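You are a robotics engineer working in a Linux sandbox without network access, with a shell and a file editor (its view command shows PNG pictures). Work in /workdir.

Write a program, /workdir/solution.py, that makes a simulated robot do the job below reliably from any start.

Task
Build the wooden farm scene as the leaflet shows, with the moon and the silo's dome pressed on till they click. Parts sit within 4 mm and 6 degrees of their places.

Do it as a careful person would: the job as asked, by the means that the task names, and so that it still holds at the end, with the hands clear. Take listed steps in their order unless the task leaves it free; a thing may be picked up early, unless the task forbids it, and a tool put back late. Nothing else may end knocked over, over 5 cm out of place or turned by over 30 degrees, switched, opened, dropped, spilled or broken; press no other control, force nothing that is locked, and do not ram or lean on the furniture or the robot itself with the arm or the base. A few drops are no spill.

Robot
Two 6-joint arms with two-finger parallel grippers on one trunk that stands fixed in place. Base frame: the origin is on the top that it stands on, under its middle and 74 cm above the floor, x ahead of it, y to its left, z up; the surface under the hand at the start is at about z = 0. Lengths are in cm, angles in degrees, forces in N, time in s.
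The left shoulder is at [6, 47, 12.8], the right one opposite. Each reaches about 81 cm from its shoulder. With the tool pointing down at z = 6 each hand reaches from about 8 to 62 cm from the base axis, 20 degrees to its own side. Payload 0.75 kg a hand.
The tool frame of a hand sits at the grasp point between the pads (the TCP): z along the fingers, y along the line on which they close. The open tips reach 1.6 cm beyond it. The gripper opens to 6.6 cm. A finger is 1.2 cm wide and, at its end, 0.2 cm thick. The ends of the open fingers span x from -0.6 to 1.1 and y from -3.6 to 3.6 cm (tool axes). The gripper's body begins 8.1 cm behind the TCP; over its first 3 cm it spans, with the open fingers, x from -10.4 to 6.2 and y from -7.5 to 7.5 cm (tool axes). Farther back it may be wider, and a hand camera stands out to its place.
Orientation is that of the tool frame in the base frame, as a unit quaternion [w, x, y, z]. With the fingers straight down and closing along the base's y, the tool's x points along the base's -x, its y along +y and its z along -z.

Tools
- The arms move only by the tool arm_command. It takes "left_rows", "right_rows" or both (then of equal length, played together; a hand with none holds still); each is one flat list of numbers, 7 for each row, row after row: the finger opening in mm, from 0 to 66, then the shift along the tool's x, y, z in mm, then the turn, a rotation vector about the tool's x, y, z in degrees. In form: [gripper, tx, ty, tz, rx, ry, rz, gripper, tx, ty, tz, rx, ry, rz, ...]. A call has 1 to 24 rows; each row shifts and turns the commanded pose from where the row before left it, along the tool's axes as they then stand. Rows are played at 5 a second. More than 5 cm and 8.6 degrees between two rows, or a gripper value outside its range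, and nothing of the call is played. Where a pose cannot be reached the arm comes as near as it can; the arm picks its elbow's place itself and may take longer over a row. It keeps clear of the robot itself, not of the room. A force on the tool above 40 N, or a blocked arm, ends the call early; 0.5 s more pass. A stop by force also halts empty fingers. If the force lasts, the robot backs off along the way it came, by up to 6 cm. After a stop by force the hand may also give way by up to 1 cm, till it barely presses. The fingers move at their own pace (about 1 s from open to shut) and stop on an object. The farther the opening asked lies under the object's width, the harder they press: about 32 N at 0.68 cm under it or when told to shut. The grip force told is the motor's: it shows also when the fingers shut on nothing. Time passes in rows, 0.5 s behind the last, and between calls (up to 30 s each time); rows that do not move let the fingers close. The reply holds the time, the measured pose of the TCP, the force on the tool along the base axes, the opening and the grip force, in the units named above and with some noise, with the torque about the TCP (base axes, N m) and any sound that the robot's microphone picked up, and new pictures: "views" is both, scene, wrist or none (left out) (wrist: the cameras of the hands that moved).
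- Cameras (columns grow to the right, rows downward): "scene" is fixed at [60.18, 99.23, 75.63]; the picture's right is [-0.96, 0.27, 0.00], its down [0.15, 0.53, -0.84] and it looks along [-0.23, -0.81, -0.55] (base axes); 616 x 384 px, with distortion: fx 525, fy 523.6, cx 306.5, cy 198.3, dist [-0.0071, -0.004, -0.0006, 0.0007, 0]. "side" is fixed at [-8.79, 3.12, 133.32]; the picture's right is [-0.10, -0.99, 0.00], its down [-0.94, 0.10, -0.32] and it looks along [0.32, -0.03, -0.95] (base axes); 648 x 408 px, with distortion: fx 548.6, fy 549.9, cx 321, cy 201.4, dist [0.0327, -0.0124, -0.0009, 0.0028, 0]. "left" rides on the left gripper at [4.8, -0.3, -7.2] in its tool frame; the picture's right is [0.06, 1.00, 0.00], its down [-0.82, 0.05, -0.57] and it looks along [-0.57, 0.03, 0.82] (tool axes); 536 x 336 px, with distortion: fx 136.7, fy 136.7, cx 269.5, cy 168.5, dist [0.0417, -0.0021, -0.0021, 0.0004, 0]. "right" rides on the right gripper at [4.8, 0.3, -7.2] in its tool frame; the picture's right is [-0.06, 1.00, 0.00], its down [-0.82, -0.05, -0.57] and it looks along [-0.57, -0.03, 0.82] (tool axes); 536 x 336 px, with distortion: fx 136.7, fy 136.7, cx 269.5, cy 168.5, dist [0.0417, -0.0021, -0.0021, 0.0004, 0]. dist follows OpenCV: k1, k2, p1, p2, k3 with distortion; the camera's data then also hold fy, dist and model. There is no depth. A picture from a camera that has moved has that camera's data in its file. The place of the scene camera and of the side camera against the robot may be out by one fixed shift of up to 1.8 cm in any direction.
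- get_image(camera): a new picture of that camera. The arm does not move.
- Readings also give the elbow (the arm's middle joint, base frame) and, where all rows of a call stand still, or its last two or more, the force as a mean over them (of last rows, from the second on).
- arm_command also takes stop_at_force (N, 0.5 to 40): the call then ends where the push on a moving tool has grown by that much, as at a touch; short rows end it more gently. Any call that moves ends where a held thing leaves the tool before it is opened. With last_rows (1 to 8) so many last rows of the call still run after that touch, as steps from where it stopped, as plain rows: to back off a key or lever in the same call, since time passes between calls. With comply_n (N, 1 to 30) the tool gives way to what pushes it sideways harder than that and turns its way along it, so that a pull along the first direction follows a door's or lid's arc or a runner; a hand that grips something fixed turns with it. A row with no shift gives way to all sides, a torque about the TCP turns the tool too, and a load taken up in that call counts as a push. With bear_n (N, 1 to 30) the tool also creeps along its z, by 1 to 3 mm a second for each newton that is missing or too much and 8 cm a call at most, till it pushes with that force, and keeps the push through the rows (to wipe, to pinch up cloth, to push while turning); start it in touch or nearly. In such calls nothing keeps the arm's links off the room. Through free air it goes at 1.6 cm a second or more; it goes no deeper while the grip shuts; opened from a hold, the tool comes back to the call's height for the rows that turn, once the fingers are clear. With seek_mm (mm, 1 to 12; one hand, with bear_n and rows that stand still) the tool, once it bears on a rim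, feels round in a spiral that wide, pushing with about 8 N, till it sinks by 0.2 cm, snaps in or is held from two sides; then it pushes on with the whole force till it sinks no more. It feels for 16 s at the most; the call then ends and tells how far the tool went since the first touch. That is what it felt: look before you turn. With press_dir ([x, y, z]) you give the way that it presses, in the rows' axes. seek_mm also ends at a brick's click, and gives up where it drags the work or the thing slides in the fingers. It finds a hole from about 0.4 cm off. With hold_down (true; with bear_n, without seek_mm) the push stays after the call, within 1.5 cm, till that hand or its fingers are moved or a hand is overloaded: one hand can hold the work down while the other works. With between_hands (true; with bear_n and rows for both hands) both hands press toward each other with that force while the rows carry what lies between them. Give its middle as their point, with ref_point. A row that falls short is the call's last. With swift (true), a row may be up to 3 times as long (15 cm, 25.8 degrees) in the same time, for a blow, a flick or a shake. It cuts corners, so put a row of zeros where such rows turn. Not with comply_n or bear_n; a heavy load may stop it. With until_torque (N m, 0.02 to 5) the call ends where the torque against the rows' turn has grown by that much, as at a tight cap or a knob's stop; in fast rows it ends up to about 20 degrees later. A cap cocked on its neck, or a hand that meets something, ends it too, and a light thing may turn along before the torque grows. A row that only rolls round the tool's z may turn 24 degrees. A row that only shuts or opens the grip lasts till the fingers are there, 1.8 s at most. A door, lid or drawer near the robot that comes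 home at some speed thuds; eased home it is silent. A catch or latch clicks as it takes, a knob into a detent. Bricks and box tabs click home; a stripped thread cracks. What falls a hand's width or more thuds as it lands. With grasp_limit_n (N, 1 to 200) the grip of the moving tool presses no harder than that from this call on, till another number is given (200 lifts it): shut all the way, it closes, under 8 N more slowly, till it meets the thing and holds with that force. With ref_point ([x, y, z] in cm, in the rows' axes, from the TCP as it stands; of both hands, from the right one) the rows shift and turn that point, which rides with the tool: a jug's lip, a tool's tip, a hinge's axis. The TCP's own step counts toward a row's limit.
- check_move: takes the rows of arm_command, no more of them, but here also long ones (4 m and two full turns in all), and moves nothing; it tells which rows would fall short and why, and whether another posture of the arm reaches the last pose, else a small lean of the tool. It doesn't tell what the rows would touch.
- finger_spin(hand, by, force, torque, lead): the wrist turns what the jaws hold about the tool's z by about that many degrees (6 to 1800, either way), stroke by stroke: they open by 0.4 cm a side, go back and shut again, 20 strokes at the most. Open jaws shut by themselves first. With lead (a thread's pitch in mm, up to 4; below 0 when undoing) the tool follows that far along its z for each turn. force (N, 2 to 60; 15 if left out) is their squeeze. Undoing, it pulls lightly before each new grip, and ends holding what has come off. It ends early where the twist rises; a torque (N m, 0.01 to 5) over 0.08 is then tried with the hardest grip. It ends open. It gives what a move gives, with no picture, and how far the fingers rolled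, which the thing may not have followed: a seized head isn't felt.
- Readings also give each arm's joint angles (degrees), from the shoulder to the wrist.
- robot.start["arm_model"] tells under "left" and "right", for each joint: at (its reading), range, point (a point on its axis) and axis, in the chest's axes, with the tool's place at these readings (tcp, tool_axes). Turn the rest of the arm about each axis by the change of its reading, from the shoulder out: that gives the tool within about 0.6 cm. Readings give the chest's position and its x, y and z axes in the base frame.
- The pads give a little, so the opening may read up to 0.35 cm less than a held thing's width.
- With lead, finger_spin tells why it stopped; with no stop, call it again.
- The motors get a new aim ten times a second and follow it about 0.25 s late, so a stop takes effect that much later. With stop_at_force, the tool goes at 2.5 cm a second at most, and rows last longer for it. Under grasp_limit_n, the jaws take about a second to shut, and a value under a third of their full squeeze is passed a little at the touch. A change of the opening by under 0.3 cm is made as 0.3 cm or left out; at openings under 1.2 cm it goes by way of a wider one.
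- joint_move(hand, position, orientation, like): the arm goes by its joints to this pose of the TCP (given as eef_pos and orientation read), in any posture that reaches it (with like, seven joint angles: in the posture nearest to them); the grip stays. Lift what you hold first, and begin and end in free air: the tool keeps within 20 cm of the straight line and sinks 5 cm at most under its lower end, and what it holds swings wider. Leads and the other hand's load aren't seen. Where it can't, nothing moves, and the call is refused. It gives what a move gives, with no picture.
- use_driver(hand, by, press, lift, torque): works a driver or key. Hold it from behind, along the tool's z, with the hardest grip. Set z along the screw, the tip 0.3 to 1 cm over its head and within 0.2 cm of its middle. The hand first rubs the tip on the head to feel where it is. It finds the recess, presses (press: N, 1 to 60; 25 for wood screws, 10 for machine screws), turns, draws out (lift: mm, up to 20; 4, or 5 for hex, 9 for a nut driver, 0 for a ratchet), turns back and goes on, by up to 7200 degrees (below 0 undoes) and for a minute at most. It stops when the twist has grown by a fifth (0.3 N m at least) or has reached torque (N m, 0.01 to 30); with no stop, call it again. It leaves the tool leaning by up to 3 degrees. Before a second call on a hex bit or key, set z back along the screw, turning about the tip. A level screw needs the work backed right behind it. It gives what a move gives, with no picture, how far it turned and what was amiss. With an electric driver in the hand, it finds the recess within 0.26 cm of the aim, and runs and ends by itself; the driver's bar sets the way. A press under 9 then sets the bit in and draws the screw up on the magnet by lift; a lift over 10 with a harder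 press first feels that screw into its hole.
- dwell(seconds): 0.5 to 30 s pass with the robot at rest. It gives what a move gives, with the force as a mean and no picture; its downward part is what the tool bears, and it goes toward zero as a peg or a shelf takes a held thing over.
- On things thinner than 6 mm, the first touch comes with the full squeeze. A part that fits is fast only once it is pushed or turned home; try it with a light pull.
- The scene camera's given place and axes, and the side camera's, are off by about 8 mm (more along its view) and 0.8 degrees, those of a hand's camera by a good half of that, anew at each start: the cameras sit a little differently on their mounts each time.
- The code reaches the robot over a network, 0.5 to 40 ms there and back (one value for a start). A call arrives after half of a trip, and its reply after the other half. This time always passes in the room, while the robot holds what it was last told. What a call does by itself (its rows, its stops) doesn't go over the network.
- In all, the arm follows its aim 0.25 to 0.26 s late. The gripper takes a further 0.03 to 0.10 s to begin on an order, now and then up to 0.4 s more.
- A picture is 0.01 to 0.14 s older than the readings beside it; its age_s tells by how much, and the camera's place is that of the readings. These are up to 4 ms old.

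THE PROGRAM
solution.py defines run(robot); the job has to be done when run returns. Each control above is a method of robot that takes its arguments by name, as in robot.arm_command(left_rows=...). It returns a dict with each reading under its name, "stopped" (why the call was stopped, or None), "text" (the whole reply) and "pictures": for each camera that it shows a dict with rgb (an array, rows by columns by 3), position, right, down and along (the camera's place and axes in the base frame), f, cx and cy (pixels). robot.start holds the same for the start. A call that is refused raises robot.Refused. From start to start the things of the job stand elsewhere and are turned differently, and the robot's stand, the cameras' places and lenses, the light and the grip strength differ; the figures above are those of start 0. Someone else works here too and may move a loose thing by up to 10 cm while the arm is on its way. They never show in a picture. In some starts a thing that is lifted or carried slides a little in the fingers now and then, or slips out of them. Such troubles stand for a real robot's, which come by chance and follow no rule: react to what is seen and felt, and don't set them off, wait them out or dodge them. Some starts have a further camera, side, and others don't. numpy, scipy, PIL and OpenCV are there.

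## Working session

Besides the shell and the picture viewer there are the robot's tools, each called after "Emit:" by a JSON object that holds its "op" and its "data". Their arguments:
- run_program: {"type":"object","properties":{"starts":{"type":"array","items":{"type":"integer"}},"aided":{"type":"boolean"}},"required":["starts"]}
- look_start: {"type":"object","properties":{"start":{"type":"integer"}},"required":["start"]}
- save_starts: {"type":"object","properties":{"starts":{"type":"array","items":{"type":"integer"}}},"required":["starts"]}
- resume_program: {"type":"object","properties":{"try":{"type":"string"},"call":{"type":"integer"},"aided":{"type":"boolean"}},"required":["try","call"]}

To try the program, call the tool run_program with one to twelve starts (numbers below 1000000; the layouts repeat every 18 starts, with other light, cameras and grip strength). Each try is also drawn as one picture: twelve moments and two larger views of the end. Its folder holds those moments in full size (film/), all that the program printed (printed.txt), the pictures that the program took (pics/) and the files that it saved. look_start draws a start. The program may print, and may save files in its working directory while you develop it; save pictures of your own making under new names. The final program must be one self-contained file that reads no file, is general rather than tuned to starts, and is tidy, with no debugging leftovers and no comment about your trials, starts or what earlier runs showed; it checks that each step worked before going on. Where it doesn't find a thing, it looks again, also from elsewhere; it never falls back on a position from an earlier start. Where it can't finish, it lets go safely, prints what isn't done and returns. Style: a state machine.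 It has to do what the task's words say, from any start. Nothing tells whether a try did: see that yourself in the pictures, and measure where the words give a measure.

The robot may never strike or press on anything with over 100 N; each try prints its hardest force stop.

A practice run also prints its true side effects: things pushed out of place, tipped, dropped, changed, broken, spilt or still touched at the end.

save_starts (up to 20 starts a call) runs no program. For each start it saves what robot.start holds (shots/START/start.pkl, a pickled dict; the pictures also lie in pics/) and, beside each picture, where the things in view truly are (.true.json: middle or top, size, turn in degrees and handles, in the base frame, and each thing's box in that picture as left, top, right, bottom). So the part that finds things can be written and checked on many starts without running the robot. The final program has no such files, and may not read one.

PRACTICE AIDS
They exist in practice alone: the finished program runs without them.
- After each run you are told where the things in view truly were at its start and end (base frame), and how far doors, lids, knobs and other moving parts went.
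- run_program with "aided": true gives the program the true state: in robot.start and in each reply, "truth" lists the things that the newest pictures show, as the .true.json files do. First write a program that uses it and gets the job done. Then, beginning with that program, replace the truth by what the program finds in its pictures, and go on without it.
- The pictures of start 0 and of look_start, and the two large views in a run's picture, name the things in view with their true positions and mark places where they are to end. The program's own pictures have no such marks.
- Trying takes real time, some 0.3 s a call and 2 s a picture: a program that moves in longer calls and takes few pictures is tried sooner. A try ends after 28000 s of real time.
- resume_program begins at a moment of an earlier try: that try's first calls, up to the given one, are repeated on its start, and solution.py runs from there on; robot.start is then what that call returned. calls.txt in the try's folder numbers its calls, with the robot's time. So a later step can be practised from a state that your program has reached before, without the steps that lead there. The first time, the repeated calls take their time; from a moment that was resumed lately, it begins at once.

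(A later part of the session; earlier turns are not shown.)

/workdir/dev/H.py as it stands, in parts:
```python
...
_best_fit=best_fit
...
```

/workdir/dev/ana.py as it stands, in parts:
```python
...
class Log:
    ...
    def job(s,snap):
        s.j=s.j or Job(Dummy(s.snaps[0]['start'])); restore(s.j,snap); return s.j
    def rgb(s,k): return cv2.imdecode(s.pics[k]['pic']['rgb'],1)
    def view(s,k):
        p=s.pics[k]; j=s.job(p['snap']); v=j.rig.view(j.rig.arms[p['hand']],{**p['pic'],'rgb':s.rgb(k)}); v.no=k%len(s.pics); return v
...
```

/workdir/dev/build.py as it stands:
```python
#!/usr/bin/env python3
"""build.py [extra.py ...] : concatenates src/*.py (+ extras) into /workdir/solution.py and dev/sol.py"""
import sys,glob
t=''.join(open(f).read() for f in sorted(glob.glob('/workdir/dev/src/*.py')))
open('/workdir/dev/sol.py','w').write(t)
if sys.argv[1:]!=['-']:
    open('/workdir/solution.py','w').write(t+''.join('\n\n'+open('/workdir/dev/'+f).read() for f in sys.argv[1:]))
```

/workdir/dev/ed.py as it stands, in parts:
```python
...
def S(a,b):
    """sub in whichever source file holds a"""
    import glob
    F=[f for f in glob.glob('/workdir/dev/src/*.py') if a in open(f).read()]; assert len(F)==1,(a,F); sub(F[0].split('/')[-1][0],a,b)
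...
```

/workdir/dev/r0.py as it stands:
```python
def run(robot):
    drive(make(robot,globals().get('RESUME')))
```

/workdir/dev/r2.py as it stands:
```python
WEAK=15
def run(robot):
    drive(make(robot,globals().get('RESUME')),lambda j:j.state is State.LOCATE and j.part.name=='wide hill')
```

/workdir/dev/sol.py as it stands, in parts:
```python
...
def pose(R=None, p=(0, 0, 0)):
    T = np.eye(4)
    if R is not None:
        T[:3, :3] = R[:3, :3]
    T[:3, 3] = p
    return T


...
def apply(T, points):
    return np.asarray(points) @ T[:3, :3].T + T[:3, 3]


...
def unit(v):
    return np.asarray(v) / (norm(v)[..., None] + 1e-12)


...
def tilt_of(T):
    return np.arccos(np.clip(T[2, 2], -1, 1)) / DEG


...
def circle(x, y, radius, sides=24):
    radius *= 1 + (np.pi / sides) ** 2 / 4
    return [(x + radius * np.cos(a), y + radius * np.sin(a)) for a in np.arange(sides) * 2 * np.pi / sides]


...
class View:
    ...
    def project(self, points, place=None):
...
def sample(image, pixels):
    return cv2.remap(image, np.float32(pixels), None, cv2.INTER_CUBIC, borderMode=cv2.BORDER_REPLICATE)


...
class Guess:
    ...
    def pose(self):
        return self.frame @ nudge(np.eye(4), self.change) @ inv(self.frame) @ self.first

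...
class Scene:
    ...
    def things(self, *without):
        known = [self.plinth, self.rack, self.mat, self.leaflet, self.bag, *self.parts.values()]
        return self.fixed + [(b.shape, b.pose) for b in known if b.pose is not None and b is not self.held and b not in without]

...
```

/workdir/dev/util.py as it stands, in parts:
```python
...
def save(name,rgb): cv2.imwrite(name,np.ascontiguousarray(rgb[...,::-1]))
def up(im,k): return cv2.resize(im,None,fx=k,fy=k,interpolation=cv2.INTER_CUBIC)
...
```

```bash
cd /workdir/dev; cat ana.py ed.py b w; grep -n -B12 -A12 "no hand can bring the moon" /workdir/runs/034_start66/notes.txt | cut -c1-200
```

```text
"""offline analysis of harness logs"""
from util import *
exec(open('/workdir/dev/sol.py').read()+open('/workdir/dev/H.py').read())
class Dummy:
    Refused=OSError
    def __init__(s,st): s.start=st
    def joint_move(s,**k): pass
class Log:
    def __init__(s,pat=''):
        s.dir=sorted(glob.glob(f'/workdir/runs/{pat}*'))[-1]; vars(s).update(pickle.load(open(s.dir+'/log.pkl','rb'))); s.j=None
        if 'pics' not in vars(s): s.pics=sum((pickle.load(open(f,'rb')) for f in sorted(glob.glob(s.dir+'/log0*.pkl'))),[])
    def job(s,snap):
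        s.j=s.j or Job(Dummy(s.snaps[0]['start'])); restore(s.j,snap); return s.j
    def rgb(s,k): return cv2.imdecode(s.pics[k]['pic']['rgb'],1)
    def view(s,k):
        p=s.pics[k]; j=s.job(p['snap']); v=j.rig.view(j.rig.arms[p['hand']],{**p['pic'],'rgb':s.rgb(k)}); v.no=k%len(s.pics); return v
    def show(s,f,which=0,k=4,pad=10,dots=True):
        ims=[]
        for m,(no,U,_) in enumerate(f['edges'][which]):
            im=up(s.rgb(no),k).copy()
            for g in f['edges'] if dots else ():
                for a,ok in zip(*g[m][1:]): cv2.circle(im,tuple(np.round((a+.5)*k-.5).astype(int)),1,(0,255,255) if ok else (255,0,255),-1)
            if len(U): lo=np.maximum(U.min(0)-pad,0).astype(int)*k; hi=(U.max(0)+pad).astype(int)*k; ims.append(im[lo[1]:hi[1],lo[0]:hi[0]][::-1,::-1])
        return ims
    def trace(s,a=0,b=1e9):
        for m in s.moves:
            if a<=m[1]<=b:
                if m[0]=='move': print(m[1],m[2][:3],m[3][0],'b' if m[4] else ' ',*[f'{x:5.2f}' for x in m[5]],'|',*[f'{x:3.0f}' for x in m[7]],'|',*([f'{x:5.2f}' for x in m[9][:3]]+[f'{x:4.1f}' for x in m[9][3:]] if m[9] is not None else []))
def thumbs(ims,n,S=150):
    return grid([cv2.resize(i,None,fx=S/max(i.shape),fy=S/max(i.shape),interpolation=cv2.INTER_AREA) for i in ims],n)
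def ortho(L,f,T=None,x=(-3,3),z=(-.5,5),y=-.3,k=50,which=0):
    """front view of the fitted part in each picture of fit f"""
    T=f['poses'][which] if T is None else T; X,Z=np.meshgrid(np.arange(*x,1/k),np.arange(z[1],z[0],-1/k)); ims=[]
    for no,*_ in f['edges'][which]:
        v=L.view(no)
        if unit(T[:3,3]-v.pose[:3,3])@T[:3,1]<.25: continue
        im=(255*(sample(L.rgb(no),v.project(apply(T,np.dstack([X,X*0+y,Z]))))/255)**.6).astype('u1')
        im[(abs(X-X.round())<.5/k)&(abs(Z*10-(Z*10).round())<5/k)|(abs(Z-Z.round())<.5/k)&(abs(X*10-(X*10).round())<5/k)]=(255,255,0); ims.append(im)
    return ims
def why(j,p=None):
    S=j.scene; p=p or j.part; t=S.target(p); o=grasps(p); f=lambda st:[(round(float(c),1),s[0].arm.hand[0],round(180-tilt_of(s[0].tool))) for c,s in carries(j.arms,o,[st],2)]
    print(p.name,p.centre,'tilt',round(tilt_of(p.pose)),'axis',p.pose[:3,2],'take',f(Station(p.pose@p.turns,Obstacles(S.things(p)),LIFT)),'put',f(t),'clearings',len(S.clearings(p)))
    for n,b in dict(bag=S.bag,leaflet=S.leaflet,mat=S.mat,rack=S.rack).items(): print(' without',n,f(Station(p.pose@p.turns,Obstacles(S.things(p,b)),LIFT)),end='')
    print(' free',f(Station(p.pose@p.turns,Obstacles(S.fixed),LIFT)))
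def sub(f,a,b):
    f='/workdir/dev/'+(f if f.endswith('.py') else [g for g in __import__('glob').glob('src/*.py',root_dir='/workdir/dev') if g[4]==f][0])
    t=open(f).read(); assert t.count(a)==1,(f,a,t.count(a)); open(f,'w').write(t.replace(a,b))
def redef(f,name,new):
    """replaces def/class `name` (first match, any indent) by new text"""
    import re
    f='/workdir/dev/'+(f if f.endswith('.py') else [g for g in __import__('glob').glob('src/*.py',root_dir='/workdir/dev') if g[4]==f][0])
    L=open(f).read().split('\n'); I=[i for i,l in enumerate(L) if re.match(r'\s*(def|class) %s\b'%name,l)]; assert len(I)==1,(name,I); i=I[0]
    ind=len(L[i])-len(L[i].lstrip()); j=i+1
    while j<len(L) and (not L[j].strip() or len(L[j])-len(L[j].lstrip())>ind): j+=1
    if new:
        while not L[j-1].strip(): j-=1
    open(f,'w').write('\n'.join(L[:i]+(new.strip('\n').split('\n') if new else [])+L[j:]))
def S(a,b):
    """sub in whichever source file holds a"""
    import glob
    F=[f for f in glob.glob('/workdir/dev/src/*.py') if a in open(f).read()]; assert len(F)==1,(a,F); sub(F[0].split('/')[-1][0],a,b)
def D(name,new):
    import glob,re
    F=[f for f in glob.glob('/workdir/dev/src/*.py') if re.search(r'(?m)^\s*(def|class) %s\b'%name,open(f).read())]; assert len(F)==1,(name,F); redef(F[0].split('/')[-1][0],name,new)
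#!/usr/bin/env python3
import sys,glob,re
for d in sorted(glob.glob('/workdir/runs/%s*'%(sys.argv[1] if sys.argv[1:] else sorted(glob.glob('/workdir/runs/*'))[-1].split('/')[-1][:3]))):
    o=[];h=0
    try: T=open(d+'/notes.txt').read().split('\n')
    except OSError: continue
    for l in T:
        w=l.replace('[',' ').replace(']',' ').split()
        if not w: continue
        if w[0]=='==': part=' '.join(w[2:-4]); sh=''.join(x[0] for x in part.split())+part[-1]*('f' in part) if ' ' in part else part[:3]; call=w[-3]
        if w[0]=='found' and float(w[2 if w[2][0] in '0-' else 3])<.6: o.append('?'+' '.join(w[1:]))
        if w[0]=='plan': pl=w[1][0]+w[2][0]*(w[1]!=w[2]); o+=[sh+':aside']*(w[3]=='True')
        if w[0]=='hop': h+=1
        if w[0]=='CHECK': o.append(f'{sh}:{pl}{h}'+(f'({w[1]} {w[-2]} {w[-1]})' if float(w[1])<.45 or float(w[-2])>.2 or float(w[-1])>3 else '')); h=0
        if w[0] in('SETBACK','SKIP','STOPPED','NB'): o.append(f'<{call} '+' '.join(w[w[0]=='SETBACK':])[:70]+'>')
        if re.match(r'\w*(Error|Exception)',l): o.append('!!'+l[:150])
    print(d.split('/')[-1],*o,'calls',call)
#!/usr/bin/env python3
import sys,glob,re
a=sys.argv[1:]; d=sorted(glob.glob('/workdir/runs/%s*'%a[0]))[-1]; lo,hi=int(a[1]),int(a[2]); ex=a[3] if a[3:] else 'stick|pq'; W=int(a[4]) if a[4:] else 130; c=0
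for l in open(d+'/notes.txt').read().split('\n'):
    if l.startswith('=='): c=int(l.split()[-3]); l=' '.join(l.split()[:-2])
    if lo<=c<=hi and l.strip() and not re.match(ex,l): print(re.sub(r'\s+',' ',l).replace('[ ','[').replace(' ]',']')[:W])
71-grip 3.24 26.80 [ 0.01  0.1   0.05 -0.33  0.28 -0.13]
72-== SET_DOWN moon call 242 cpu 38
73-down [ 0.16 -0.01  0.12]
74-down [0.17 0.05 0.2 ]
75-down [ 0.17  0.03 -0.  ]
76-down [ 0.17  0.02 -0.19]
77-down [ 0.17  0.01 -0.39]
78-down [ 0.17  0.01 -0.59]
79-== CHOOSE moon call 261 cpu 38
80-== LOCATE moon call 261 cpu 38
81-located 0.65 [-0.1  -0.09 -0.22  0.61 -0.4   0.58]
82-== PLAN moon call 269 cpu 38
83:SETBACK PLAN moon no hand can bring the moon to its place 
84-== RECOVER moon call 269 cpu 42
85-plinth 0.80 0.80 [ 0.07  0.01 -0.07  0.12  0.18 -0.18]
86-== LOCATE moon call 271 cpu 42
87-located 0.68 [-0.06 -0.02  0.   -0.08 -0.22 -2.31]
88-== PLAN moon call 277 cpu 43
89-plan right right False 3.62 97.75 5.60
90-== PICK moon call 277 cpu 46
91-again 0.70 42.35 59.00 [-0.03 -0.01  0.01 -0.76 -1.66 -0.26]
92-grip 3.24 27.40 [ 0.12  0.09  0.21 -0.46 -0.    0.02]
93-== CARRY moon call 294 cpu 46
94-== CLAMP moon call 299 cpu 46
95-stick 0.71 76.50 0.72 77.50
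```

```bash
cd /workdir/dev; cat src/a_base.py src/c_arm.py
```

```text
"""Builds the wooden farm scene. Lengths are in cm; poses are 4 x 4 matrices."""
import contextlib
import functools
import itertools
from collections import Counter, namedtuple
from enum import Enum

import cv2
import numpy as np
from scipy.optimize import least_squares
from scipy.sparse.csgraph import dijkstra
from scipy.spatial import ConvexHull

HANDS = ("left", "right")
OTHER = {"left": "right", "right": "left"}
EX, EY, EZ = np.eye(3)
DEG = np.pi / 180


# ---------------------------------------------------------------- poses

def rot(vector):
    return cv2.Rodrigues(np.array(vector, float))[0]


def rotvec(R):
    v = np.array([R[2, 1] - R[1, 2], R[0, 2] - R[2, 0], R[1, 0] - R[0, 1]]) / 2
    sin, cos = norm(v), (R[0, 0] + R[1, 1] + R[2, 2] - 1) / 2
    if sin > 1e-6:
        return v * np.arctan2(sin, cos) / sin
    return v if cos > 0 else cv2.Rodrigues(np.array(R[:3, :3]))[0].ravel()


def pose(R=None, p=(0, 0, 0)):
    T = np.eye(4)
    if R is not None:
        T[:3, :3] = R[:3, :3]
    T[:3, 3] = p
    return T


def shift(x=0, y=0, z=0):
    return pose(p=(x, y, z))


def turn(axis, degrees):
    return pose(rot(np.asarray(axis) * degrees * DEG))


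def inv(T):
    return pose(T[:3, :3].T, -T[:3, :3].T @ T[:3, 3])


def apply(T, points):
    return np.asarray(points) @ T[:3, :3].T + T[:3, 3]


def nudge(T, d):
    """T shifted by d[:3] and turned about its own origin by d[3:], in the outer axes."""
    return pose(rot(d[3:]) @ T[:3, :3], T[:3, 3] + d[:3])


def gap(A, B):
    """The d for which nudge(B, d) is A."""
    return np.concatenate([A[:3, 3] - B[:3, 3], rotvec(A[:3, :3] @ B[:3, :3].T)])


def norm(v):
    v = np.asarray(v, float)
    return np.sqrt((v * v).sum(-1))


def unit(v):
    return np.asarray(v) / (norm(v)[..., None] + 1e-12)


def yaw_of(T):
    return np.arctan2(T[1, 0] - T[0, 1], T[0, 0] + T[1, 1]) / DEG


def tilt_of(T):
    return np.arccos(np.clip(T[2, 2], -1, 1)) / DEG


def level(T, height):
    return shift(*T[:2, 3], height) @ turn(EZ, yaw_of(T))


def wrap(degrees, period=360):
    return (degrees + period / 2) % period - period / 2


def quat_pose(q, p):
    w, x, y, z = unit(q)
    return pose(np.array([[1 - 2 * (y * y + z * z), 2 * (x * y - w * z), 2 * (x * z + w * y)],
                          [2 * (x * y + w * z), 1 - 2 * (x * x + z * z), 2 * (y * z - w * x)],
                          [2 * (x * z - w * y), 2 * (y * z + w * x), 1 - 2 * (x * x + y * y)]]), p)


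# ---------------------------------------------------------------- shapes

class Solid:
    """A convex body, used to find what is hidden and what would collide."""

    def __init__(self, corners):
        hull = ConvexHull(corners)
        planes = np.unique(hull.equations.round(5), axis=0)
        self.corners = np.asarray(corners, float)[hull.vertices]
        self.normals, self.offsets = planes[:, :3], planes[:, 3]
        self.low, self.high = self.corners.min(0), self.corners.max(0)
        self.centre = (self.low + self.high) / 2
        self.radius = norm(self.corners - self.centre).max()
        skin, pitch = [self.corners], np.clip(self.radius / 12, 0.35, 1.5)
        for face, k in itertools.product(range(len(hull.simplices)), range(3)):
            if face < hull.neighbors[face, k] and hull.equations[face, :3] @ hull.equations[hull.neighbors[face, k], :3] < 0.999:
                a, b = hull.points[np.delete(hull.simplices[face], k)]
                skin.append(np.linspace(a, b, int(norm(b - a) / pitch) + 2))
        skin = np.vstack(skin)
        self.skin = skin[np.unique((skin / (0.8 * pitch)).round(), axis=0, return_index=True)[1]]

    def distance(self, points):
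        beyond = norm(np.maximum(np.maximum(self.low - points, points - self.high), 0))
        facing = (points @ self.normals.T + self.offsets).max(1)
        return np.where(beyond > 0, np.maximum(beyond, facing), facing)

    def nearest(self, points, enough):
        """The least distance of these points, where it is under enough."""
        beyond = norm(np.maximum(np.maximum(self.low - points, points - self.high), 0))
        points = points[beyond <= max(enough, 0)]
        return self.distance(points).min() if len(points) else enough

    def entry(self, eye, rays, grow=0.0):
        """The share of each ray after which it enters the body; inf where it misses."""
        first = np.full(len(rays), np.inf)
        to = self.centre - eye
        near = np.flatnonzero(to @ to - (rays @ to) ** 2 / (rays * rays).sum(1) < (self.radius + 2 * grow + 0.1) ** 2)
        if len(near):
            rate = rays[near] @ self.normals.T + 1e-12
            t = (grow - self.normals @ eye - self.offsets) / rate
            enter = np.where(rate < 0, t, 0).max(1).clip(0)
            leave = np.where(rate > 0, t, np.inf).min(1)
            first[near] = np.where(enter < leave, enter, np.inf)
        return first


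class Shape:
    """A rigid thing: convex solids, and the edges that a camera can see on it."""

    def __init__(self):
        self.solids, self.edges, self.faces, self.patches = [], [], [], []

    def loft(self, rings, colour, frame=np.eye(4), top=None):
        """Adds a body through rings of points, anticlockwise about the way in which they are stacked."""
        rings = apply(frame, np.asarray(rings, float))
        levels, n = rings.shape[:2]
        points = rings.reshape(-1, 3)
        faces = [list(range(n))[::-1], list(range((levels - 1) * n, levels * n))]
        faces += [[k * n + i, k * n + (i + 1) % n, (k + 1) * n + (i + 1) % n, (k + 1) * n + i]
                  for k in range(levels - 1) for i in range(n)]
        sides = {}
        for number, face in enumerate(faces):
            corners = points[face]
            normal = unit(np.cross(corners, np.roll(corners, -1, 0)).sum(0))
            paint = top if number == 1 and top else colour
            self.faces.append((corners, normal, paint, len(self.solids)))
            for a, b in zip(face, face[1:] + face[:1]):
                sides[a, b] = normal, paint
        self.edges += [(points[a], points[b], *sides[a, b], *sides[b, a], len(self.solids)) for a, b in sides if a < b]
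        self.solids.append(Solid(points))
        return self

    def box(self, width, depth, foot, head, colour, at=(0, 0), top=None):
        return self.loft([[(*p, z) for p in rectangle(*at, width, depth)] for z in (foot, head)], colour, top=top)

    def slab(self, outline, depth, colour):
        """Adds a board whose front shows this anticlockwise outline in x and z."""
        return self.loft([[(x, y, z) for x, z in outline] for y in (depth / 2, -depth / 2)], colour)

    def lathe(self, profile, colour, frame=np.eye(4), sides=24):
        return self.loft([[(*p, z) for p in circle(0, 0, r, sides)] for r, z in profile], colour, frame)

    def paint(self, outline, frame, colour, ground, solid=0):
        """Adds a flat patch of colour, with an anticlockwise outline in the x and y of frame."""
        points = apply(frame, [(*p, 0) for p in outline])
        self.patches.append((inv(frame), np.float32(outline), colour))
        self.edges += [(a, b, frame[:3, 2], colour, frame[:3, 2], ground, solid)
                       for a, b in zip(points, np.roll(points, -1, 0))]
        return self

    def join(self, other, frame):
        R = frame[:3, :3]
        self.edges += [(*apply(frame, [a, b]), R @ n1, c1, R @ n2, c2, owner + len(self.solids))
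                       for a, b, n1, c1, n2, c2, owner in other.edges]
        self.solids += [Solid(apply(frame, solid.corners)) for solid in other.solids]
        return self

    def done(self, pitch=0.15):
        """Spreads sample points along the edges, leaving out the seams between solids."""
        a, b, n1, c1, n2, c2, owner = (np.array(column) for column in zip(*self.edges))
        count = np.maximum(1, (norm(b - a) / pitch).astype(int))
        edge = np.repeat(np.arange(len(a)), count)
        share = np.concatenate([(np.arange(n) + 0.5) / n for n in count])
        points, along = a[edge] + (b - a)[edge] * share[:, None], unit(b - a)[edge]
        inward = np.stack([np.cross(n1[edge], along), np.cross(along, n2[edge])], 1)
        normals = np.stack([n1, n2], 1)[edge]
        keep = np.ones(len(points), bool)
        for (number, solid), side in itertools.product(enumerate(self.solids), (0, 1)):
            onward = points - 0.02 * inward[:, side] - 0.02 * normals[:, side]
            keep &= (owner[edge] == number) | (solid.distance(onward) > 0)
        self.points, self.along, self.inward, self.normals = points[keep], along[keep], inward[keep], normals[keep]
        self.edge, self.share = edge[keep], share[keep]
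        self.length, self.owner = (norm(b - a) / count)[self.edge], owner[self.edge]
        self.colours = np.stack([c1, c2], 1)[self.edge]
        self.marked = ((n1 * n2).sum(1) < 0.8)[self.edge] | (c1 != c2)[self.edge]
        self.corners = np.vstack([solid.corners for solid in self.solids])
        self.centre = (self.corners.min(0) + self.corners.max(0)) / 2
        self.radius = norm(self.corners - self.centre).max()
        self.height = self.corners[:, 2].max()
        return self


def rectangle(x, y, width, depth):
    return [(x + i * width / 2, y + j * depth / 2) for i, j in ((-1, -1), (1, -1), (1, 1), (-1, 1))]


def circle(x, y, radius, sides=24):
    radius *= 1 + (np.pi / sides) ** 2 / 4
    return [(x + radius * np.cos(a), y + radius * np.sin(a)) for a in np.arange(sides) * 2 * np.pi / sides]


# ---------------------------------------------------------------- the arms

UPPER, BEND, FORE, HAND = 30.585, 11.227, 30.0, 19.975
LOWEST, HIGHEST = np.array([-60, -70, 21, -165, 14, -165]), np.array([150, 64, 160, 165, 110, 165])
PARKED = np.array([15.0, -38, 118, 0, 85, 0])
WIDEST, TIP = 6.6, 1.6


def finger_shape(side):
    sections = ((-7.5, 0, 3.7, 2.85), (-4.8, 0.15, 5.5, 2.85), (0, 0.25, 2.1, 0.85), (TIP, 0.3, 1.1, 0.3))
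    rings = [[(*p, z) for p in rectangle(x, side * thick / 2, wide, thick)] for z, x, wide, thick in sections]
    return Shape().loft(rings[:3], "black").loft(rings[2:], "black").done(1)


FINGERS = {side: finger_shape(side) for side in (1, -1)}
PALM = (Shape().box(3.4, 14.9, -9.7, -7.45, "black").box(6, 8, -13, -7.45, "black")
        .box(4.4, 4.6, -12.5, -8.2, "black", (-8.2, 0)).box(4, 4, -13.5, -10.5, "black", (-5, 0))
        .box(3.2, 1.8, -9.3, -7.2, "black", (4.6, 0)).box(6.6, 7, -22.5, -13, "black").done(1))
FOREARM = Shape().box(6.5, 8, -3, FORE + 2, "black").done(2)
UPPER_ARM = Shape().box(9, 10, 9, UPPER + 3, "black", (-2, 0)).done(2)


class Arm:
    """One arm. Its joints q are the true ones: what the motors read, plus offsets found with its camera.

    aim is what the motors are told, drag is the part of it that friction takes up,
    and meant is where that aim would put the joints if the hand touched nothing.
    """

    def __init__(self, hand, reading):
        self.hand = hand
        side = 1 if hand == "right" else -1
        self.shoulder = np.array([6, -47 * side, reading["chest position"][2]])
        self.signs = np.array([side, 1, 1, side, 1, side])
        self.offsets, self.mount = np.zeros(6), None
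        self.load = self.grasp = self.hold = None
        self.read(reading)
        self.aim, self.meant, self.drag, self.opening = self.q, self.q, np.zeros(6), WIDEST

    def read(self, reading):
        self.told = quat_pose(reading[self.hand + "_orientation"], reading[self.hand + "_eef_pos"])
        self.motors = self.solve(self.told, within=False)
        self.width = reading[self.hand + "_gripper_width"]
        self.squeeze = reading[self.hand + "_grip_force"]
        self.force = np.array(reading[self.hand + "_ft_force"])
        if self.load:
            self.load.pose = self.tool @ self.hold

    @property
    def q(self):
        return self.motors + self.offsets

    @property
    def tool(self):
        return self.frames(self.q)[-1]

    @property
    def lag(self):
        """How far the tool is kept from where it is meant to be."""
        return self.frames(self.meant)[-1][:3, 3] - self.tool[:3, 3]

    @property
    def friction(self):
        """The degrees by which each motor's aim has to lead before the joint moves."""
        reach = norm((apply(self.tool, -HAND * EZ) - self.shoulder)[:2])
        return np.array([0.08, 0.015 * reach, 0.38, 0.13, 0.18, 0.13])

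    def take_aim(self, aim):
        self.aim, self.drag = aim, np.clip(self.drag + aim - self.aim, -self.friction, self.friction)

    def frames(self, q):
        """The poses of the upper arm, the forearm and the tool."""
        a = q * self.signs
        waist = shift(*self.shoulder) @ turn(EZ, a[0])
        upper = waist @ turn(EY, a[1] + BEND)
        fore = upper @ shift(z=UPPER) @ turn(EY, a[2] - BEND)
        return upper, fore, fore @ shift(z=FORE) @ turn(EZ, a[3]) @ turn(EY, a[4]) @ turn(EZ, a[5]) @ shift(z=HAND)

    def solve(self, T, within=True):
        """The joints for one tool pose or many; nan where they would leave their range."""
        x, y, z = np.moveaxis(T[..., :3, 3] - HAND * T[..., :3, 2] - self.shoulder, -1, 0)
        elbow = np.arccos(np.clip((x * x + y * y + z * z - UPPER ** 2 - FORE ** 2) / (2 * UPPER * FORE), -1, 1))
        waist = np.arctan2(y, x)
        lean = np.arctan2(np.hypot(x, y), z) - np.arctan2(FORE * np.sin(elbow), UPPER + FORE * np.cos(elbow))
        cw, sw, cp, sp = (f(a)[..., None] for a in (waist, lean + elbow) for f in (np.cos, np.sin))
        outward, v = cw * T[..., 0, :3] + sw * T[..., 1, :3], cw * T[..., 1, :3] - sw * T[..., 0, :3]
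        u, w = cp * outward - sp * T[..., 2, :3], sp * outward + cp * T[..., 2, :3]
        q = np.stack([waist, lean - BEND * DEG, elbow + BEND * DEG, np.arctan2(v[..., 2], u[..., 2]),
                      np.arccos(np.clip(w[..., 2], -1, 1)), np.arctan2(w[..., 1], -w[..., 0])], -1) / DEG * self.signs
        return np.where(((q > LOWEST) & (q < HIGHEST)).all(-1)[..., None], q, np.nan) if within else q

    def reaches(self, T):
        """Whether the tool can take these poses if the joints may go a little past the range that plans keep to."""
        q = self.solve(T, within=False)
        return (q > LOWEST - 6).all() and (q < HIGHEST + 6).all()

    def nimble(self, point):
        """The joint changes that shift this point of the hand by a cm along each axis, sparing the joints that stick."""
        own = inv(self.tool) @ shift(*point)
        rates = np.array([gap(self.frames(self.q + d)[-1] @ own, shift(*point)) for d in 0.1 * np.eye(6)]).T / 0.1
        terms = np.vstack([rates[:3] / 0.02, rates[3:] / [[DEG], [DEG], [0.4 * DEG]], np.diag([0.5, 25, 6, 0.5, 0.5, 0.5])])
        return np.linalg.pinv(terms)[:, :3] / 0.02

    def bodies(self, q=None, width=None, hold=None):
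        """The arm's links, and what it carries if a hold is given, as (shape, pose)."""
        upper, fore, tool = self.frames(self.q if q is None else q)
        half = (self.width if width is None else width) / 2
        links = [(FINGERS[side], tool @ shift(y=side * half)) for side in FINGERS]
        links += [(PALM, tool), (FOREARM, fore), (UPPER_ARM, upper)]
        return links + [(hold[0], tool @ hold[1])] if hold else links

    @property
    def parked(self):
        return np.abs(self.q - PARKED).max() < 6

    @property
    def holding(self):
        return abs(self.width - self.grasp.width + 0.1) < 0.35

    @property
    def carried(self):
        return (self.load.shape, self.hold) if self.load else None


def strain(q):
    """How awkward joint angles are: zero well inside their range, inf outside it."""
    room = np.minimum((q - LOWEST) / [10, 10, 40, 40, 20, 25], (HIGHEST - q) / [10, 10, 20, 40, 20, 25])
    return np.nan_to_num((np.clip(1 - room, 0, 1) ** 2).sum(-1), nan=np.inf)


# ---------------------------------------------------------------- keeping clear

REACH_PER_DEGREE = np.array([60, 55, 45, 22, 24, 11]) * DEG
ROOM = 2.5


class Obstacles:
    def __init__(self, bodies):
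        self.bodies = list(bodies)
        self.items = [(solid, T, inv(T)) for shape, T in bodies for solid in shape.solids]
        corners = [apply(T, solid.corners) for solid, T, _ in self.items]
        self.low, self.high = np.array([c.min(0) for c in corners]), np.array([c.max(0) for c in corners])

    def plus(self, bodies):
        return Obstacles(self.bodies + bodies) if bodies else self

    def clearance(self, bodies, enough=ROOM, hopeless=-np.inf):
        """The gap to these bodies, up to enough; the search ends once it is under hopeless."""
        for shape, T in bodies:
            back = inv(T)
            for solid in shape.solids:
                skin = apply(T, solid.skin)
                apart = norm(np.maximum(np.maximum(self.low - skin.max(0), skin.min(0) - self.high), 0))
                for k in np.argsort(apart):
                    if apart[k] > max(enough, 0):
                        break
                    other, place, into = self.items[k]
                    enough = min(enough, other.nearest(apply(into, skin), enough),
                                 solid.nearest(apply(back @ place, other.skin), enough))
                    if enough < hopeless:
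                        return enough
        return enough


def route(arm, goal, obstacles, margin, effort=0):
    """Joint waypoints from where the arm is to goal that keep this margin, or None. With effort it feels its way out of corners."""
    def clearance(q, enough, hopeless=-np.inf):
        return obstacles.clearance(arm.bodies(q, hold=arm.carried), enough, hopeless)

    def marks(q):
        return apply(arm.frames(q)[-1], [(0, 0, 6), (-10, 0, -10), (0, 7, -8), (0, -7, -8), (0, 0, -HAND)])

    def spare(q):
        here = marks(q)
        needed = min(margin, *(room - 0.15 + 0.15 * norm(here - there).max() for room, there in ends))
        return clearance(q, needed + 4, needed) - needed

    def open_between(a, b):
        travel = 3 * max(norm(marks(a + (b - a) * (k + 1) / 3) - marks(a + (b - a) * k / 3)).max() for k in range(3)) + 1e-6
        gone = 0.5
        while gone < travel:
            left = spare(a + (b - a) * gone / travel)
            if left < 0:
                return False
            gone += left + 1
        return True

    def usable(joints):
        return [q for q in joints if (q > LOWEST).all() and (q < HIGHEST).all() and spare(q) > 0]

    def into_the_open(q):
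        for size in np.linspace(2, 7, 8):
            shifted = arm.solve(np.array([shift(*size * unit(way)) @ arm.frames(q)[-1] for way in chance.normal(size=(15, 3))]))
            turned = q + size * chance.normal(size=(15, 6)) * [0.6, 0.6, 0.6, 2, 2, 2]
            options = sorted(usable([*shifted, *turned]), key=lambda other: -clearance(other, 15))
            q = next((other for other in options if open_between(q, other)), q)
            yield q

    ends = [(clearance(q, ROOM), marks(q)) for q in (arm.q, goal)]
    if open_between(arm.q, goal):
        return [goal]
    chance = np.random.default_rng(effort)
    nodes = [arm.solve(shift(z=up) @ arm.frames(q)[-1] @ shift(z=-back))
             for q in (arm.q, goal) for up, back in ((4, 0), (10, 0), (18, 0), (0, 5), (0, 10), (6, 6), (12, 8))]
    for share in np.linspace(0, 1, 60):
        raised = np.array([0, -30, 15, 0, 0, 0]) * chance.random()
        nodes.append(arm.q + share * (goal - arm.q) + raised + chance.normal(size=6) * [8, 4, 8, 12, 12, 15])
    nodes += [q for end in (arm.q, goal) * effort for q in into_the_open(end)]
    nodes = np.array([arm.q, goal] + usable(nodes))
    cost = norm((nodes[:, None] - nodes) * REACH_PER_DEGREE) + 3
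    tested = set()
    for _ in range(250 * (1 + effort)):
        length, before = dijkstra(cost, indices=1, return_predecessors=True)
        if np.isinf(length[0]):
            break
        chain = [0]
        while chain[-1] != 1:
            chain.append(before[chain[-1]])
        for a, b in zip(chain, chain[1:]):
            if (a, b) not in tested and not open_between(*(nodes[[b, a]] if b == 1 else nodes[[a, b]])):
                cost[a, b] = cost[b, a] = 0
                break
            tested.add((a, b))
        else:
            return list(nodes[chain[1:]])
    return None
```

```bash
cd /workdir/dev; cat > x.py <<'E'
from ana import *
L=Log('034_start66')
ks=[k for k,p in enumerate(L.pics) if 261<=p['calls']<=269]
print(ks)
vs=[L.view(k) for k in ks]; j=L.job(L.pics[ks[-1]]['snap']); p=j.parts['moon']
print(p.pose)
for f in p.flips:
    g=_best_fit(vs,p.shape,[p.pose@f],(1,1,.3,5,5,10),j.scene.things(p)); print(tilt_of(g.pose),g.quality,g.expected,g.borne_out)
ims=[]
for k,v in zip(ks,vs):
    c=v.project(p.centre).astype(int); ims.append(up(L.rgb(k)[c[1]-25:c[1]+25,c[0]-25:c[0]+25],5))
save('/tmp/a.png',np.hstack(ims))
E
sed -i 's/_best_fit(vs/best_fit(vs/' x.py; python3 x.py
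```

```text
[44, 45]
[[ 0.96 -0.27  0.01 17.92]
 [ 0.27  0.96 -0.   -6.74]
 [-0.01  0.01  1.    0.11]
 [ 0.    0.    0.    1.  ]]
3.8051439704627734 0.7254238239150561 97.25 74.17458599531449
179.19588782952962 0.6691930246382883 135.5 94.0216199616795
```

View /tmp/a.png

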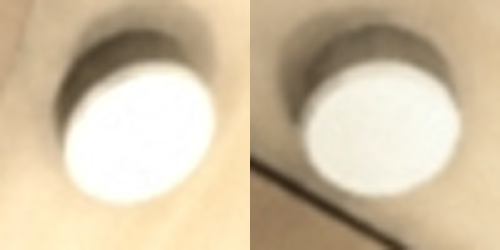

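```bash
cd /workdir/dev; cat > y.py <<'E'
from ed import *
S('''def refind(part, views, others):
    """Fits a part near where it is thought to be, whichever way up it is: resting level, unless the views tell otherwise."""
    def merit(guess):
        sunk = max(0, -0.3 - apply(guess.pose, part.shape.corners)[:, 2].min())
        return guess.expected * (guess.quality - 0.3 - sunk + 0.02 * guess.pose[2, 2])
''','''def hole_evidence(place, views):
    """From -1 to 1, whether the views that face the back of a disc in this pose show a dark hole in it."""
    spots = apply(place, [(0, 0, 0)] + [(*p, 0) for p in circle(0, 0, 1, 6)])
    shades = [sample(v.tone, v.project(spots)[None])[0, :, 0] for v in views if unit(spots[0] - v.pose[:3, 3]) @ place[:3, 2] > 0.4]
    return np.clip(sum((np.median(shade[1:]) - shade[0]) / 0.1 - 1 for shade in shades), -1, 1)


def refind(part, views, others):
    """Fits a part near where it is thought to be, whichever way up it is: resting level, unless the views tell otherwise."""
    def merit(guess):
        sunk = max(0, -0.3 - apply(guess.pose, part.shape.corners)[:, 2].min())
        hole = 0.2 * hole_evidence(guess.pose, views) if part.name == "moon" else 0
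        return guess.expected * (guess.quality - 0.3 - sunk + hole + 0.02 * guess.pose[2, 2])
''')
E
python3 y.py; python3 build.py H.py r2.py; cat >> x.py <<'E'
print(tilt_of(refind(p,vs,j.scene.things(p)).pose))
E
python3 x.py | tail -1
```

```text
0.10507758412430966
```

Emit:
{"op": "run_program", "data": {"starts": [57,65,68], "aided": true}}

```text
start 57: the program ran to its end; ended at 388 s after 253 calls; force stops 0; side effects: none; picture: runs/035_start57/film.png
truly, at the start (base frame, cm): farm plinth middle [35.0, 3.0, 2.5], turned -90.0 degrees; night sky panel middle [51.6, 30.0, 8.4], turned -90.0 degrees; wide hill middle [44.5, 30.0, 5.3], turned -90.0 degrees; dark green hill middle [38.0, 36.5, 3.7], turned -90.0 degrees; ploughed hill middle [38.0, 23.5, 3.4], turned -90.0 degrees; picket fence middle [31.5, 36.0, 2.6], turned -90.0 degrees; picket fence middle [31.5, 25.0, 2.6], turned -90.0 degrees; wooden cow middle [25.0, 30.4, 3.0], turned -90.0 degrees; tall fir middle [50.5, -13.1, 5.0], turned 31.0 degrees; short fir middle [54.3, -36.2, 4.0], turned 101.0 degrees; short fir middle [46.6, -34.1, 4.0], turned 43.0 degrees; autumn tree middle [34.7, -31.0, 3.3], turned -156.0 degrees; wooden barn middle [41.1, -13.7, 2.8], turned 12.0 degrees; barn roof middle [31.6, -13.5, 2.1], turned -15.0 degrees; wooden house middle [53.6, -22.7, 3.0], turned 105.0 degrees; house roof middle [32.3, -36.8, 2.1], turned 81.0 degrees
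truly, at the end (base frame, cm): farm plinth middle [35.0, 3.0, 2.5], turned -90.0 degrees; night sky panel middle [42.5, 3.0, 9.7], turned -90.0 degrees; wide hill middle [44.5, 30.0, 5.3], turned -90.0 degrees; dark green hill middle [38.0, 36.5, 3.7], turned -90.0 degrees; ploughed hill middle [38.0, 23.5, 3.4], turned -90.0 degrees; picket fence middle [31.5, 36.0, 2.6], turned -90.0 degrees; picket fence middle [31.5, 25.0, 2.6], turned -90.0 degrees; wooden cow middle [25.0, 30.4, 3.0], turned -90.0 degrees; tall fir middle [50.5, -13.1, 5.0], turned 31.0 degrees; short fir middle [54.3, -36.2, 4.0], turned 100.0 degrees; short fir middle [46.6, -34.1, 4.0], turned 43.0 degrees; autumn tree middle [34.7, -31.0, 3.3], turned -157.0 degrees; wooden barn middle [41.1, -13.7, 2.8], turned 11.0 degrees; barn roof middle [31.6, -13.5, 2.1], turned -15.0 degrees; wooden house middle [53.6, -22.7, 3.0], turned 105.0 degrees; house roof middle [32.3, -36.8, 2.1], turned 81.0 degrees

start 65: the program ran to its end; ended at 655 s after 393 calls; force stops 0; side effects: none; picture: runs/035_start65/film.png
truly, at the start (base frame, cm): farm plinth middle [35.0, 3.0, 2.5], turned -90.0 degrees; night sky panel middle [51.6, 30.0, 8.4], turned -90.0 degrees; wide hill middle [44.5, 30.0, 5.3], turned -90.0 degrees; dark green hill middle [38.0, 36.5, 3.7], turned -90.0 degrees; ploughed hill middle [38.0, 23.5, 3.4], turned -90.0 degrees; picket fence middle [31.5, 36.0, 2.6], turned -90.0 degrees; picket fence middle [31.5, 25.0, 2.6], turned -90.0 degrees; wooden cow middle [25.0, 30.4, 3.0], turned -90.0 degrees; tall fir middle [51.7, 3.7, 5.0], turned -118.0 degrees; short fir middle [44.7, -22.8, 4.0], turned -164.0 degrees; short fir middle [47.1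, -31.6, 4.0], turned -123.0 degrees; autumn tree middle [53.4, -35.3, 3.3], turned -54.0 degrees; wooden barn middle [38.1, -18.6, 2.8], turned -47.0 degrees; barn roof middle [13.0, -25.7, 1.5], turned -66.0 degrees; wooden house middle [40.4, -28.0, 3.0], turned 29.0 degrees; house roof middle [33.0, -25.5, 2.1], turned -90.0 degrees
truly, at the end (base frame, cm): farm plinth middle [35.0, 3.0, 2.5], turned -90.0 degrees; night sky panel middle [42.4, 3.0, 9.7], turned -90.0 degrees; wide hill middle [44.5, 30.0, 5.3], turned -90.0 degrees; dark green hill middle [38.0, 36.5, 3.7], turned -90.0 degrees; ploughed hill middle [38.0, 23.5, 3.4], turned -90.0 degrees; picket fence middle [31.5, 36.0, 2.6], turned -90.0 degrees; picket fence middle [31.5, 25.0, 2.6], turned -90.0 degrees; wooden cow middle [25.0, 30.4, 3.0], turned -90.0 degrees; tall fir middle [51.7, 3.7, 5.0], turned -118.0 degrees; short fir middle [44.7, -22.8, 4.0], turned -164.0 degrees; short fir middle [47.1, -31.6, 4.0], turned -123.0 degrees; autumn tree middle [53.4, -35.3, 3.3], turned -54.0 degrees; wooden barn middle [38.1, -18.6, 2.8], turned -47.0 degrees; barn roof middle [13.0, -25.7, 1.5], turned -66.0 degrees; wooden house middle [40.4, -28.0, 3.0], turned 29.0 degrees; house roof middle [33.0, -25.5, 2.1], turned -90.0 degrees

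start 68: the program ran to its end; ended at 574 s after 399 calls; force stops 0; side effects: none; picture: runs/035_start68/film.png
truly, at the start (base frame, cm): farm plinth middle [38.2, 2.9, 2.5], turned -5.0 degrees; night sky panel middle [51.6, 30.0, 8.4], turned -90.0 degrees; wide hill middle [44.5, 30.0, 5.3], turned -90.0 degrees; dark green hill middle [38.0, 36.5, 3.7], turned -90.0 degrees; ploughed hill middle [38.0, 23.5, 3.4], turned -90.0 degrees; picket fence middle [31.5, 36.0, 2.6], turned -90.0 degrees; picket fence middle [31.5, 25.0, 2.6], turned -90.0 degrees; wooden cow middle [25.0, 30.4, 3.0], turned -90.0 degrees; tall fir middle [46.7, -16.3, 5.0], turned 118.0 degrees; short fir middle [51.4, -19.4, 4.0], turned -153.0 degrees; short fir middle [50.4, -31.8, 4.0], turned -134.0 degrees; autumn tree middle [52.2, -36.7, 3.3], turned -136.0 degrees; wooden barn middle [41.1, -14.7, 2.8], turned -60.0 degrees; barn roof middle [32.9, -15.6, 2.1], turned -27.0 degrees; wooden house middle [37.5, -33.5, 3.0], turned 162.0 degrees; house roof middle [26.4, -25.9, 2.1], turned -110.0 degrees
truly, at the end (base frame, cm): farm plinth middle [31.7, 2.0, 2.5], turned -91.0 degrees; night sky panel middle [39.2, 1.9, 9.7], turned -91.0 degrees; wide hill middle [44.5, 30.0, 5.3], turned -90.0 degrees; dark green hill middle [38.0, 36.5, 3.7], turned -90.0 degrees; ploughed hill middle [38.0, 23.5, 3.4], turned -90.0 degrees; picket fence middle [31.5, 36.0, 2.6], turned -90.0 degrees; picket fence middle [31.5, 25.0, 2.6], turned -90.0 degrees; wooden cow middle [25.0, 30.4, 3.0], turned -90.0 degrees; tall fir middle [46.7, -16.3, 5.0], turned 118.0 degrees; short fir middle [51.4, -19.4, 4.0], turned -153.0 degrees; wooden barn middle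 [11.7, -9.6, 2.2], turned 120.0 degrees; barn roof middle [32.9, -15.6, 2.1], turned -27.0 degrees; wooden house middle [37.5, -33.5, 3.0], turned 162.0 degrees; house roof middle [26.4, -25.9, 2.1], turned -110.0 degrees; wooden silo middle [28.3, -31.3, 4.0], turned -179.0 degrees; full moon middle [38.6, -1.6, 14.1], turned -91.0 degrees
```

```bash
cd /workdir/dev; ./b; for s in 57 65 68; do tail -22 /workdir/runs/035_start$s/notes.txt | grep -v -E '^(stick|pq)' | cut -c1-150; done
```

```text
035_start57 sky:l1 <212 NB no snap 1.82 12.50> <212 NB second True 2.07 1.73> moo:r1 calls 253
035_start65 sky:l1 <352 NB no snap 1.87 13.70> <352 NB second True 2.18 1.72> moo:r4 calls 393
035_start68 <107 NB tow left 28 28 0> bar:aside sky:l6 <358 NB no snap 1.85 16.00> <358 NB second True 2.00 1.73> moo:r1 calls 399
== LOCATE moon call 156 cpu 27
located 0.69 [-0.03  0.04 -0.02 -0.12 -0.13 -2.46]
== PLAN moon call 166 cpu 28
plan right right False 3.82 98.12 5.60
== PICK moon call 166 cpu 29
again 0.73 33.66 42.00 [ 0.03 -0.05  0.08  0.49  0.26  0.52]
grip 3.25 27.70 [-0.12  0.01  0.05  0.21 -0.34 -0.02]
== CARRY moon call 183 cpu 29
== CLAMP moon call 188 cpu 29
in hand 0.76 89.00 [-0.05 -0.   -0.03 -0.14 -1.76  0.02]
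measure 0.70 [ 0.01 -0.   -0.14 -0.26  0.1   0.06] 0.81 [ 0.14 -0.02  0.03 -0.08 -0.17 -0.7 ]
hop [ 0.03 -0.03  0.06] 2.20
== SQUEEZE moon call 212 cpu 31
NB no snap 1.82 12.50
NB second True 2.07 1.73
== CHECK moon call 251 cpu 32
measure 0.85 [ 0.32  0.05 -0.07 -1.25 -3.1  -0.12] 0.75 [ 0.04  0.15 -0.13  0.42 -0.01 -0.24]
CHECK 0.85 [-0.05 -0.08 -0.04] 0.11 0.89
== CHOOSE moon call 253 cpu 33
plan right right False 3.99 97.94 5.60
== PICK moon call 262 cpu 119
again 0.70 51.85 63.00 [ 0.05  0.02 -0.07 -0.62 -1.73  0.34]
grip 3.28 31.50 [ 0.02  0.05  0.06  0.22  0.02 -0.16]
== CARRY moon call 279 cpu 119
== CLAMP moon call 284 cpu 120
in hand 0.74 85.00 [ 0.09 -0.01  0.   -0.08 -2.6   0.02]
measure 0.75 [ 0.01 -0.02 -0.02  0.01 -0.44 -0.01] 0.84 [-0.18  0.03 -0.06 -0.1   0.31  0.39]
hop [-0.04 -0.08  0.11] 2.39
hop [ 0.02 -0.1   0.11] 2.39
hop [-0.04  0.03  0.16] 2.47
hop [ 0.04 -0.05  0.08] 2.16
== SQUEEZE moon call 352 cpu 121
NB no snap 1.87 13.70
NB second True 2.18 1.72
== CHECK moon call 391 cpu 122
measure 0.87 [ 0.28  0.07  0.02  1.01 -1.86  0.02] 0.60 [-0.02  0.28 -0.06  1.21 -0.02 -0.17]
CHECK 0.87 [ 0.01 -0.04  0.04] 0.06 1.17
== CHOOSE moon call 393 cpu 123
== LOCATE moon call 303 cpu 46
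located 0.68 [-0.03 -0.02  0.01  0.09 -0.2   3.19]
== PLAN moon call 313 cpu 46
plan right right False 4.06 97.83 5.60
== PICK moon call 313 cpu 48
again 0.67 40.31 61.00 [-0.02  0.01  0.01 -0.01 -1.3   0.11]
grip 3.23 32.60 [ 0.12 -0.    0.12  0.21  0.04 -0.26]
== CARRY moon call 331 cpu 49
== CLAMP moon call 335 cpu 49
in hand 0.74 87.25 [-0.05 -0.04 -0.04  0.55 -0.89 -0.07]
measure 0.73 [ 0.01 -0.04 -0.04  0.45 -0.1  -0.05] 0.65 [ 0.02  0.01 -0.1   0.14 -0.19  0.09]
hop [-0.03 -0.01  0.2 ] 2.20
== SQUEEZE moon call 358 cpu 50
NB no snap 1.85 16.00
NB second True 2.00 1.73
== CHECK moon call 397 cpu 52
measure 0.83 [ 0.21  0.03 -0.04 -0.11 -1.23  0.1 ] 0.72 [-0.01  0.03 -0.13  0.35 -0.02 -0.3 ]
CHECK 0.83 [-0.04 -0.04  0.01] 0.05 0.86
== CHOOSE moon call 399 cpu 52
```

```bash
cd /workdir/dev; python3 build.py H.py r0.py; df -h /workdir | tail -1; du -sh /workdir/runs
```

```text
/dev/vda        252G  2.5G   79G   3% /
970M	/workdir/runs
```

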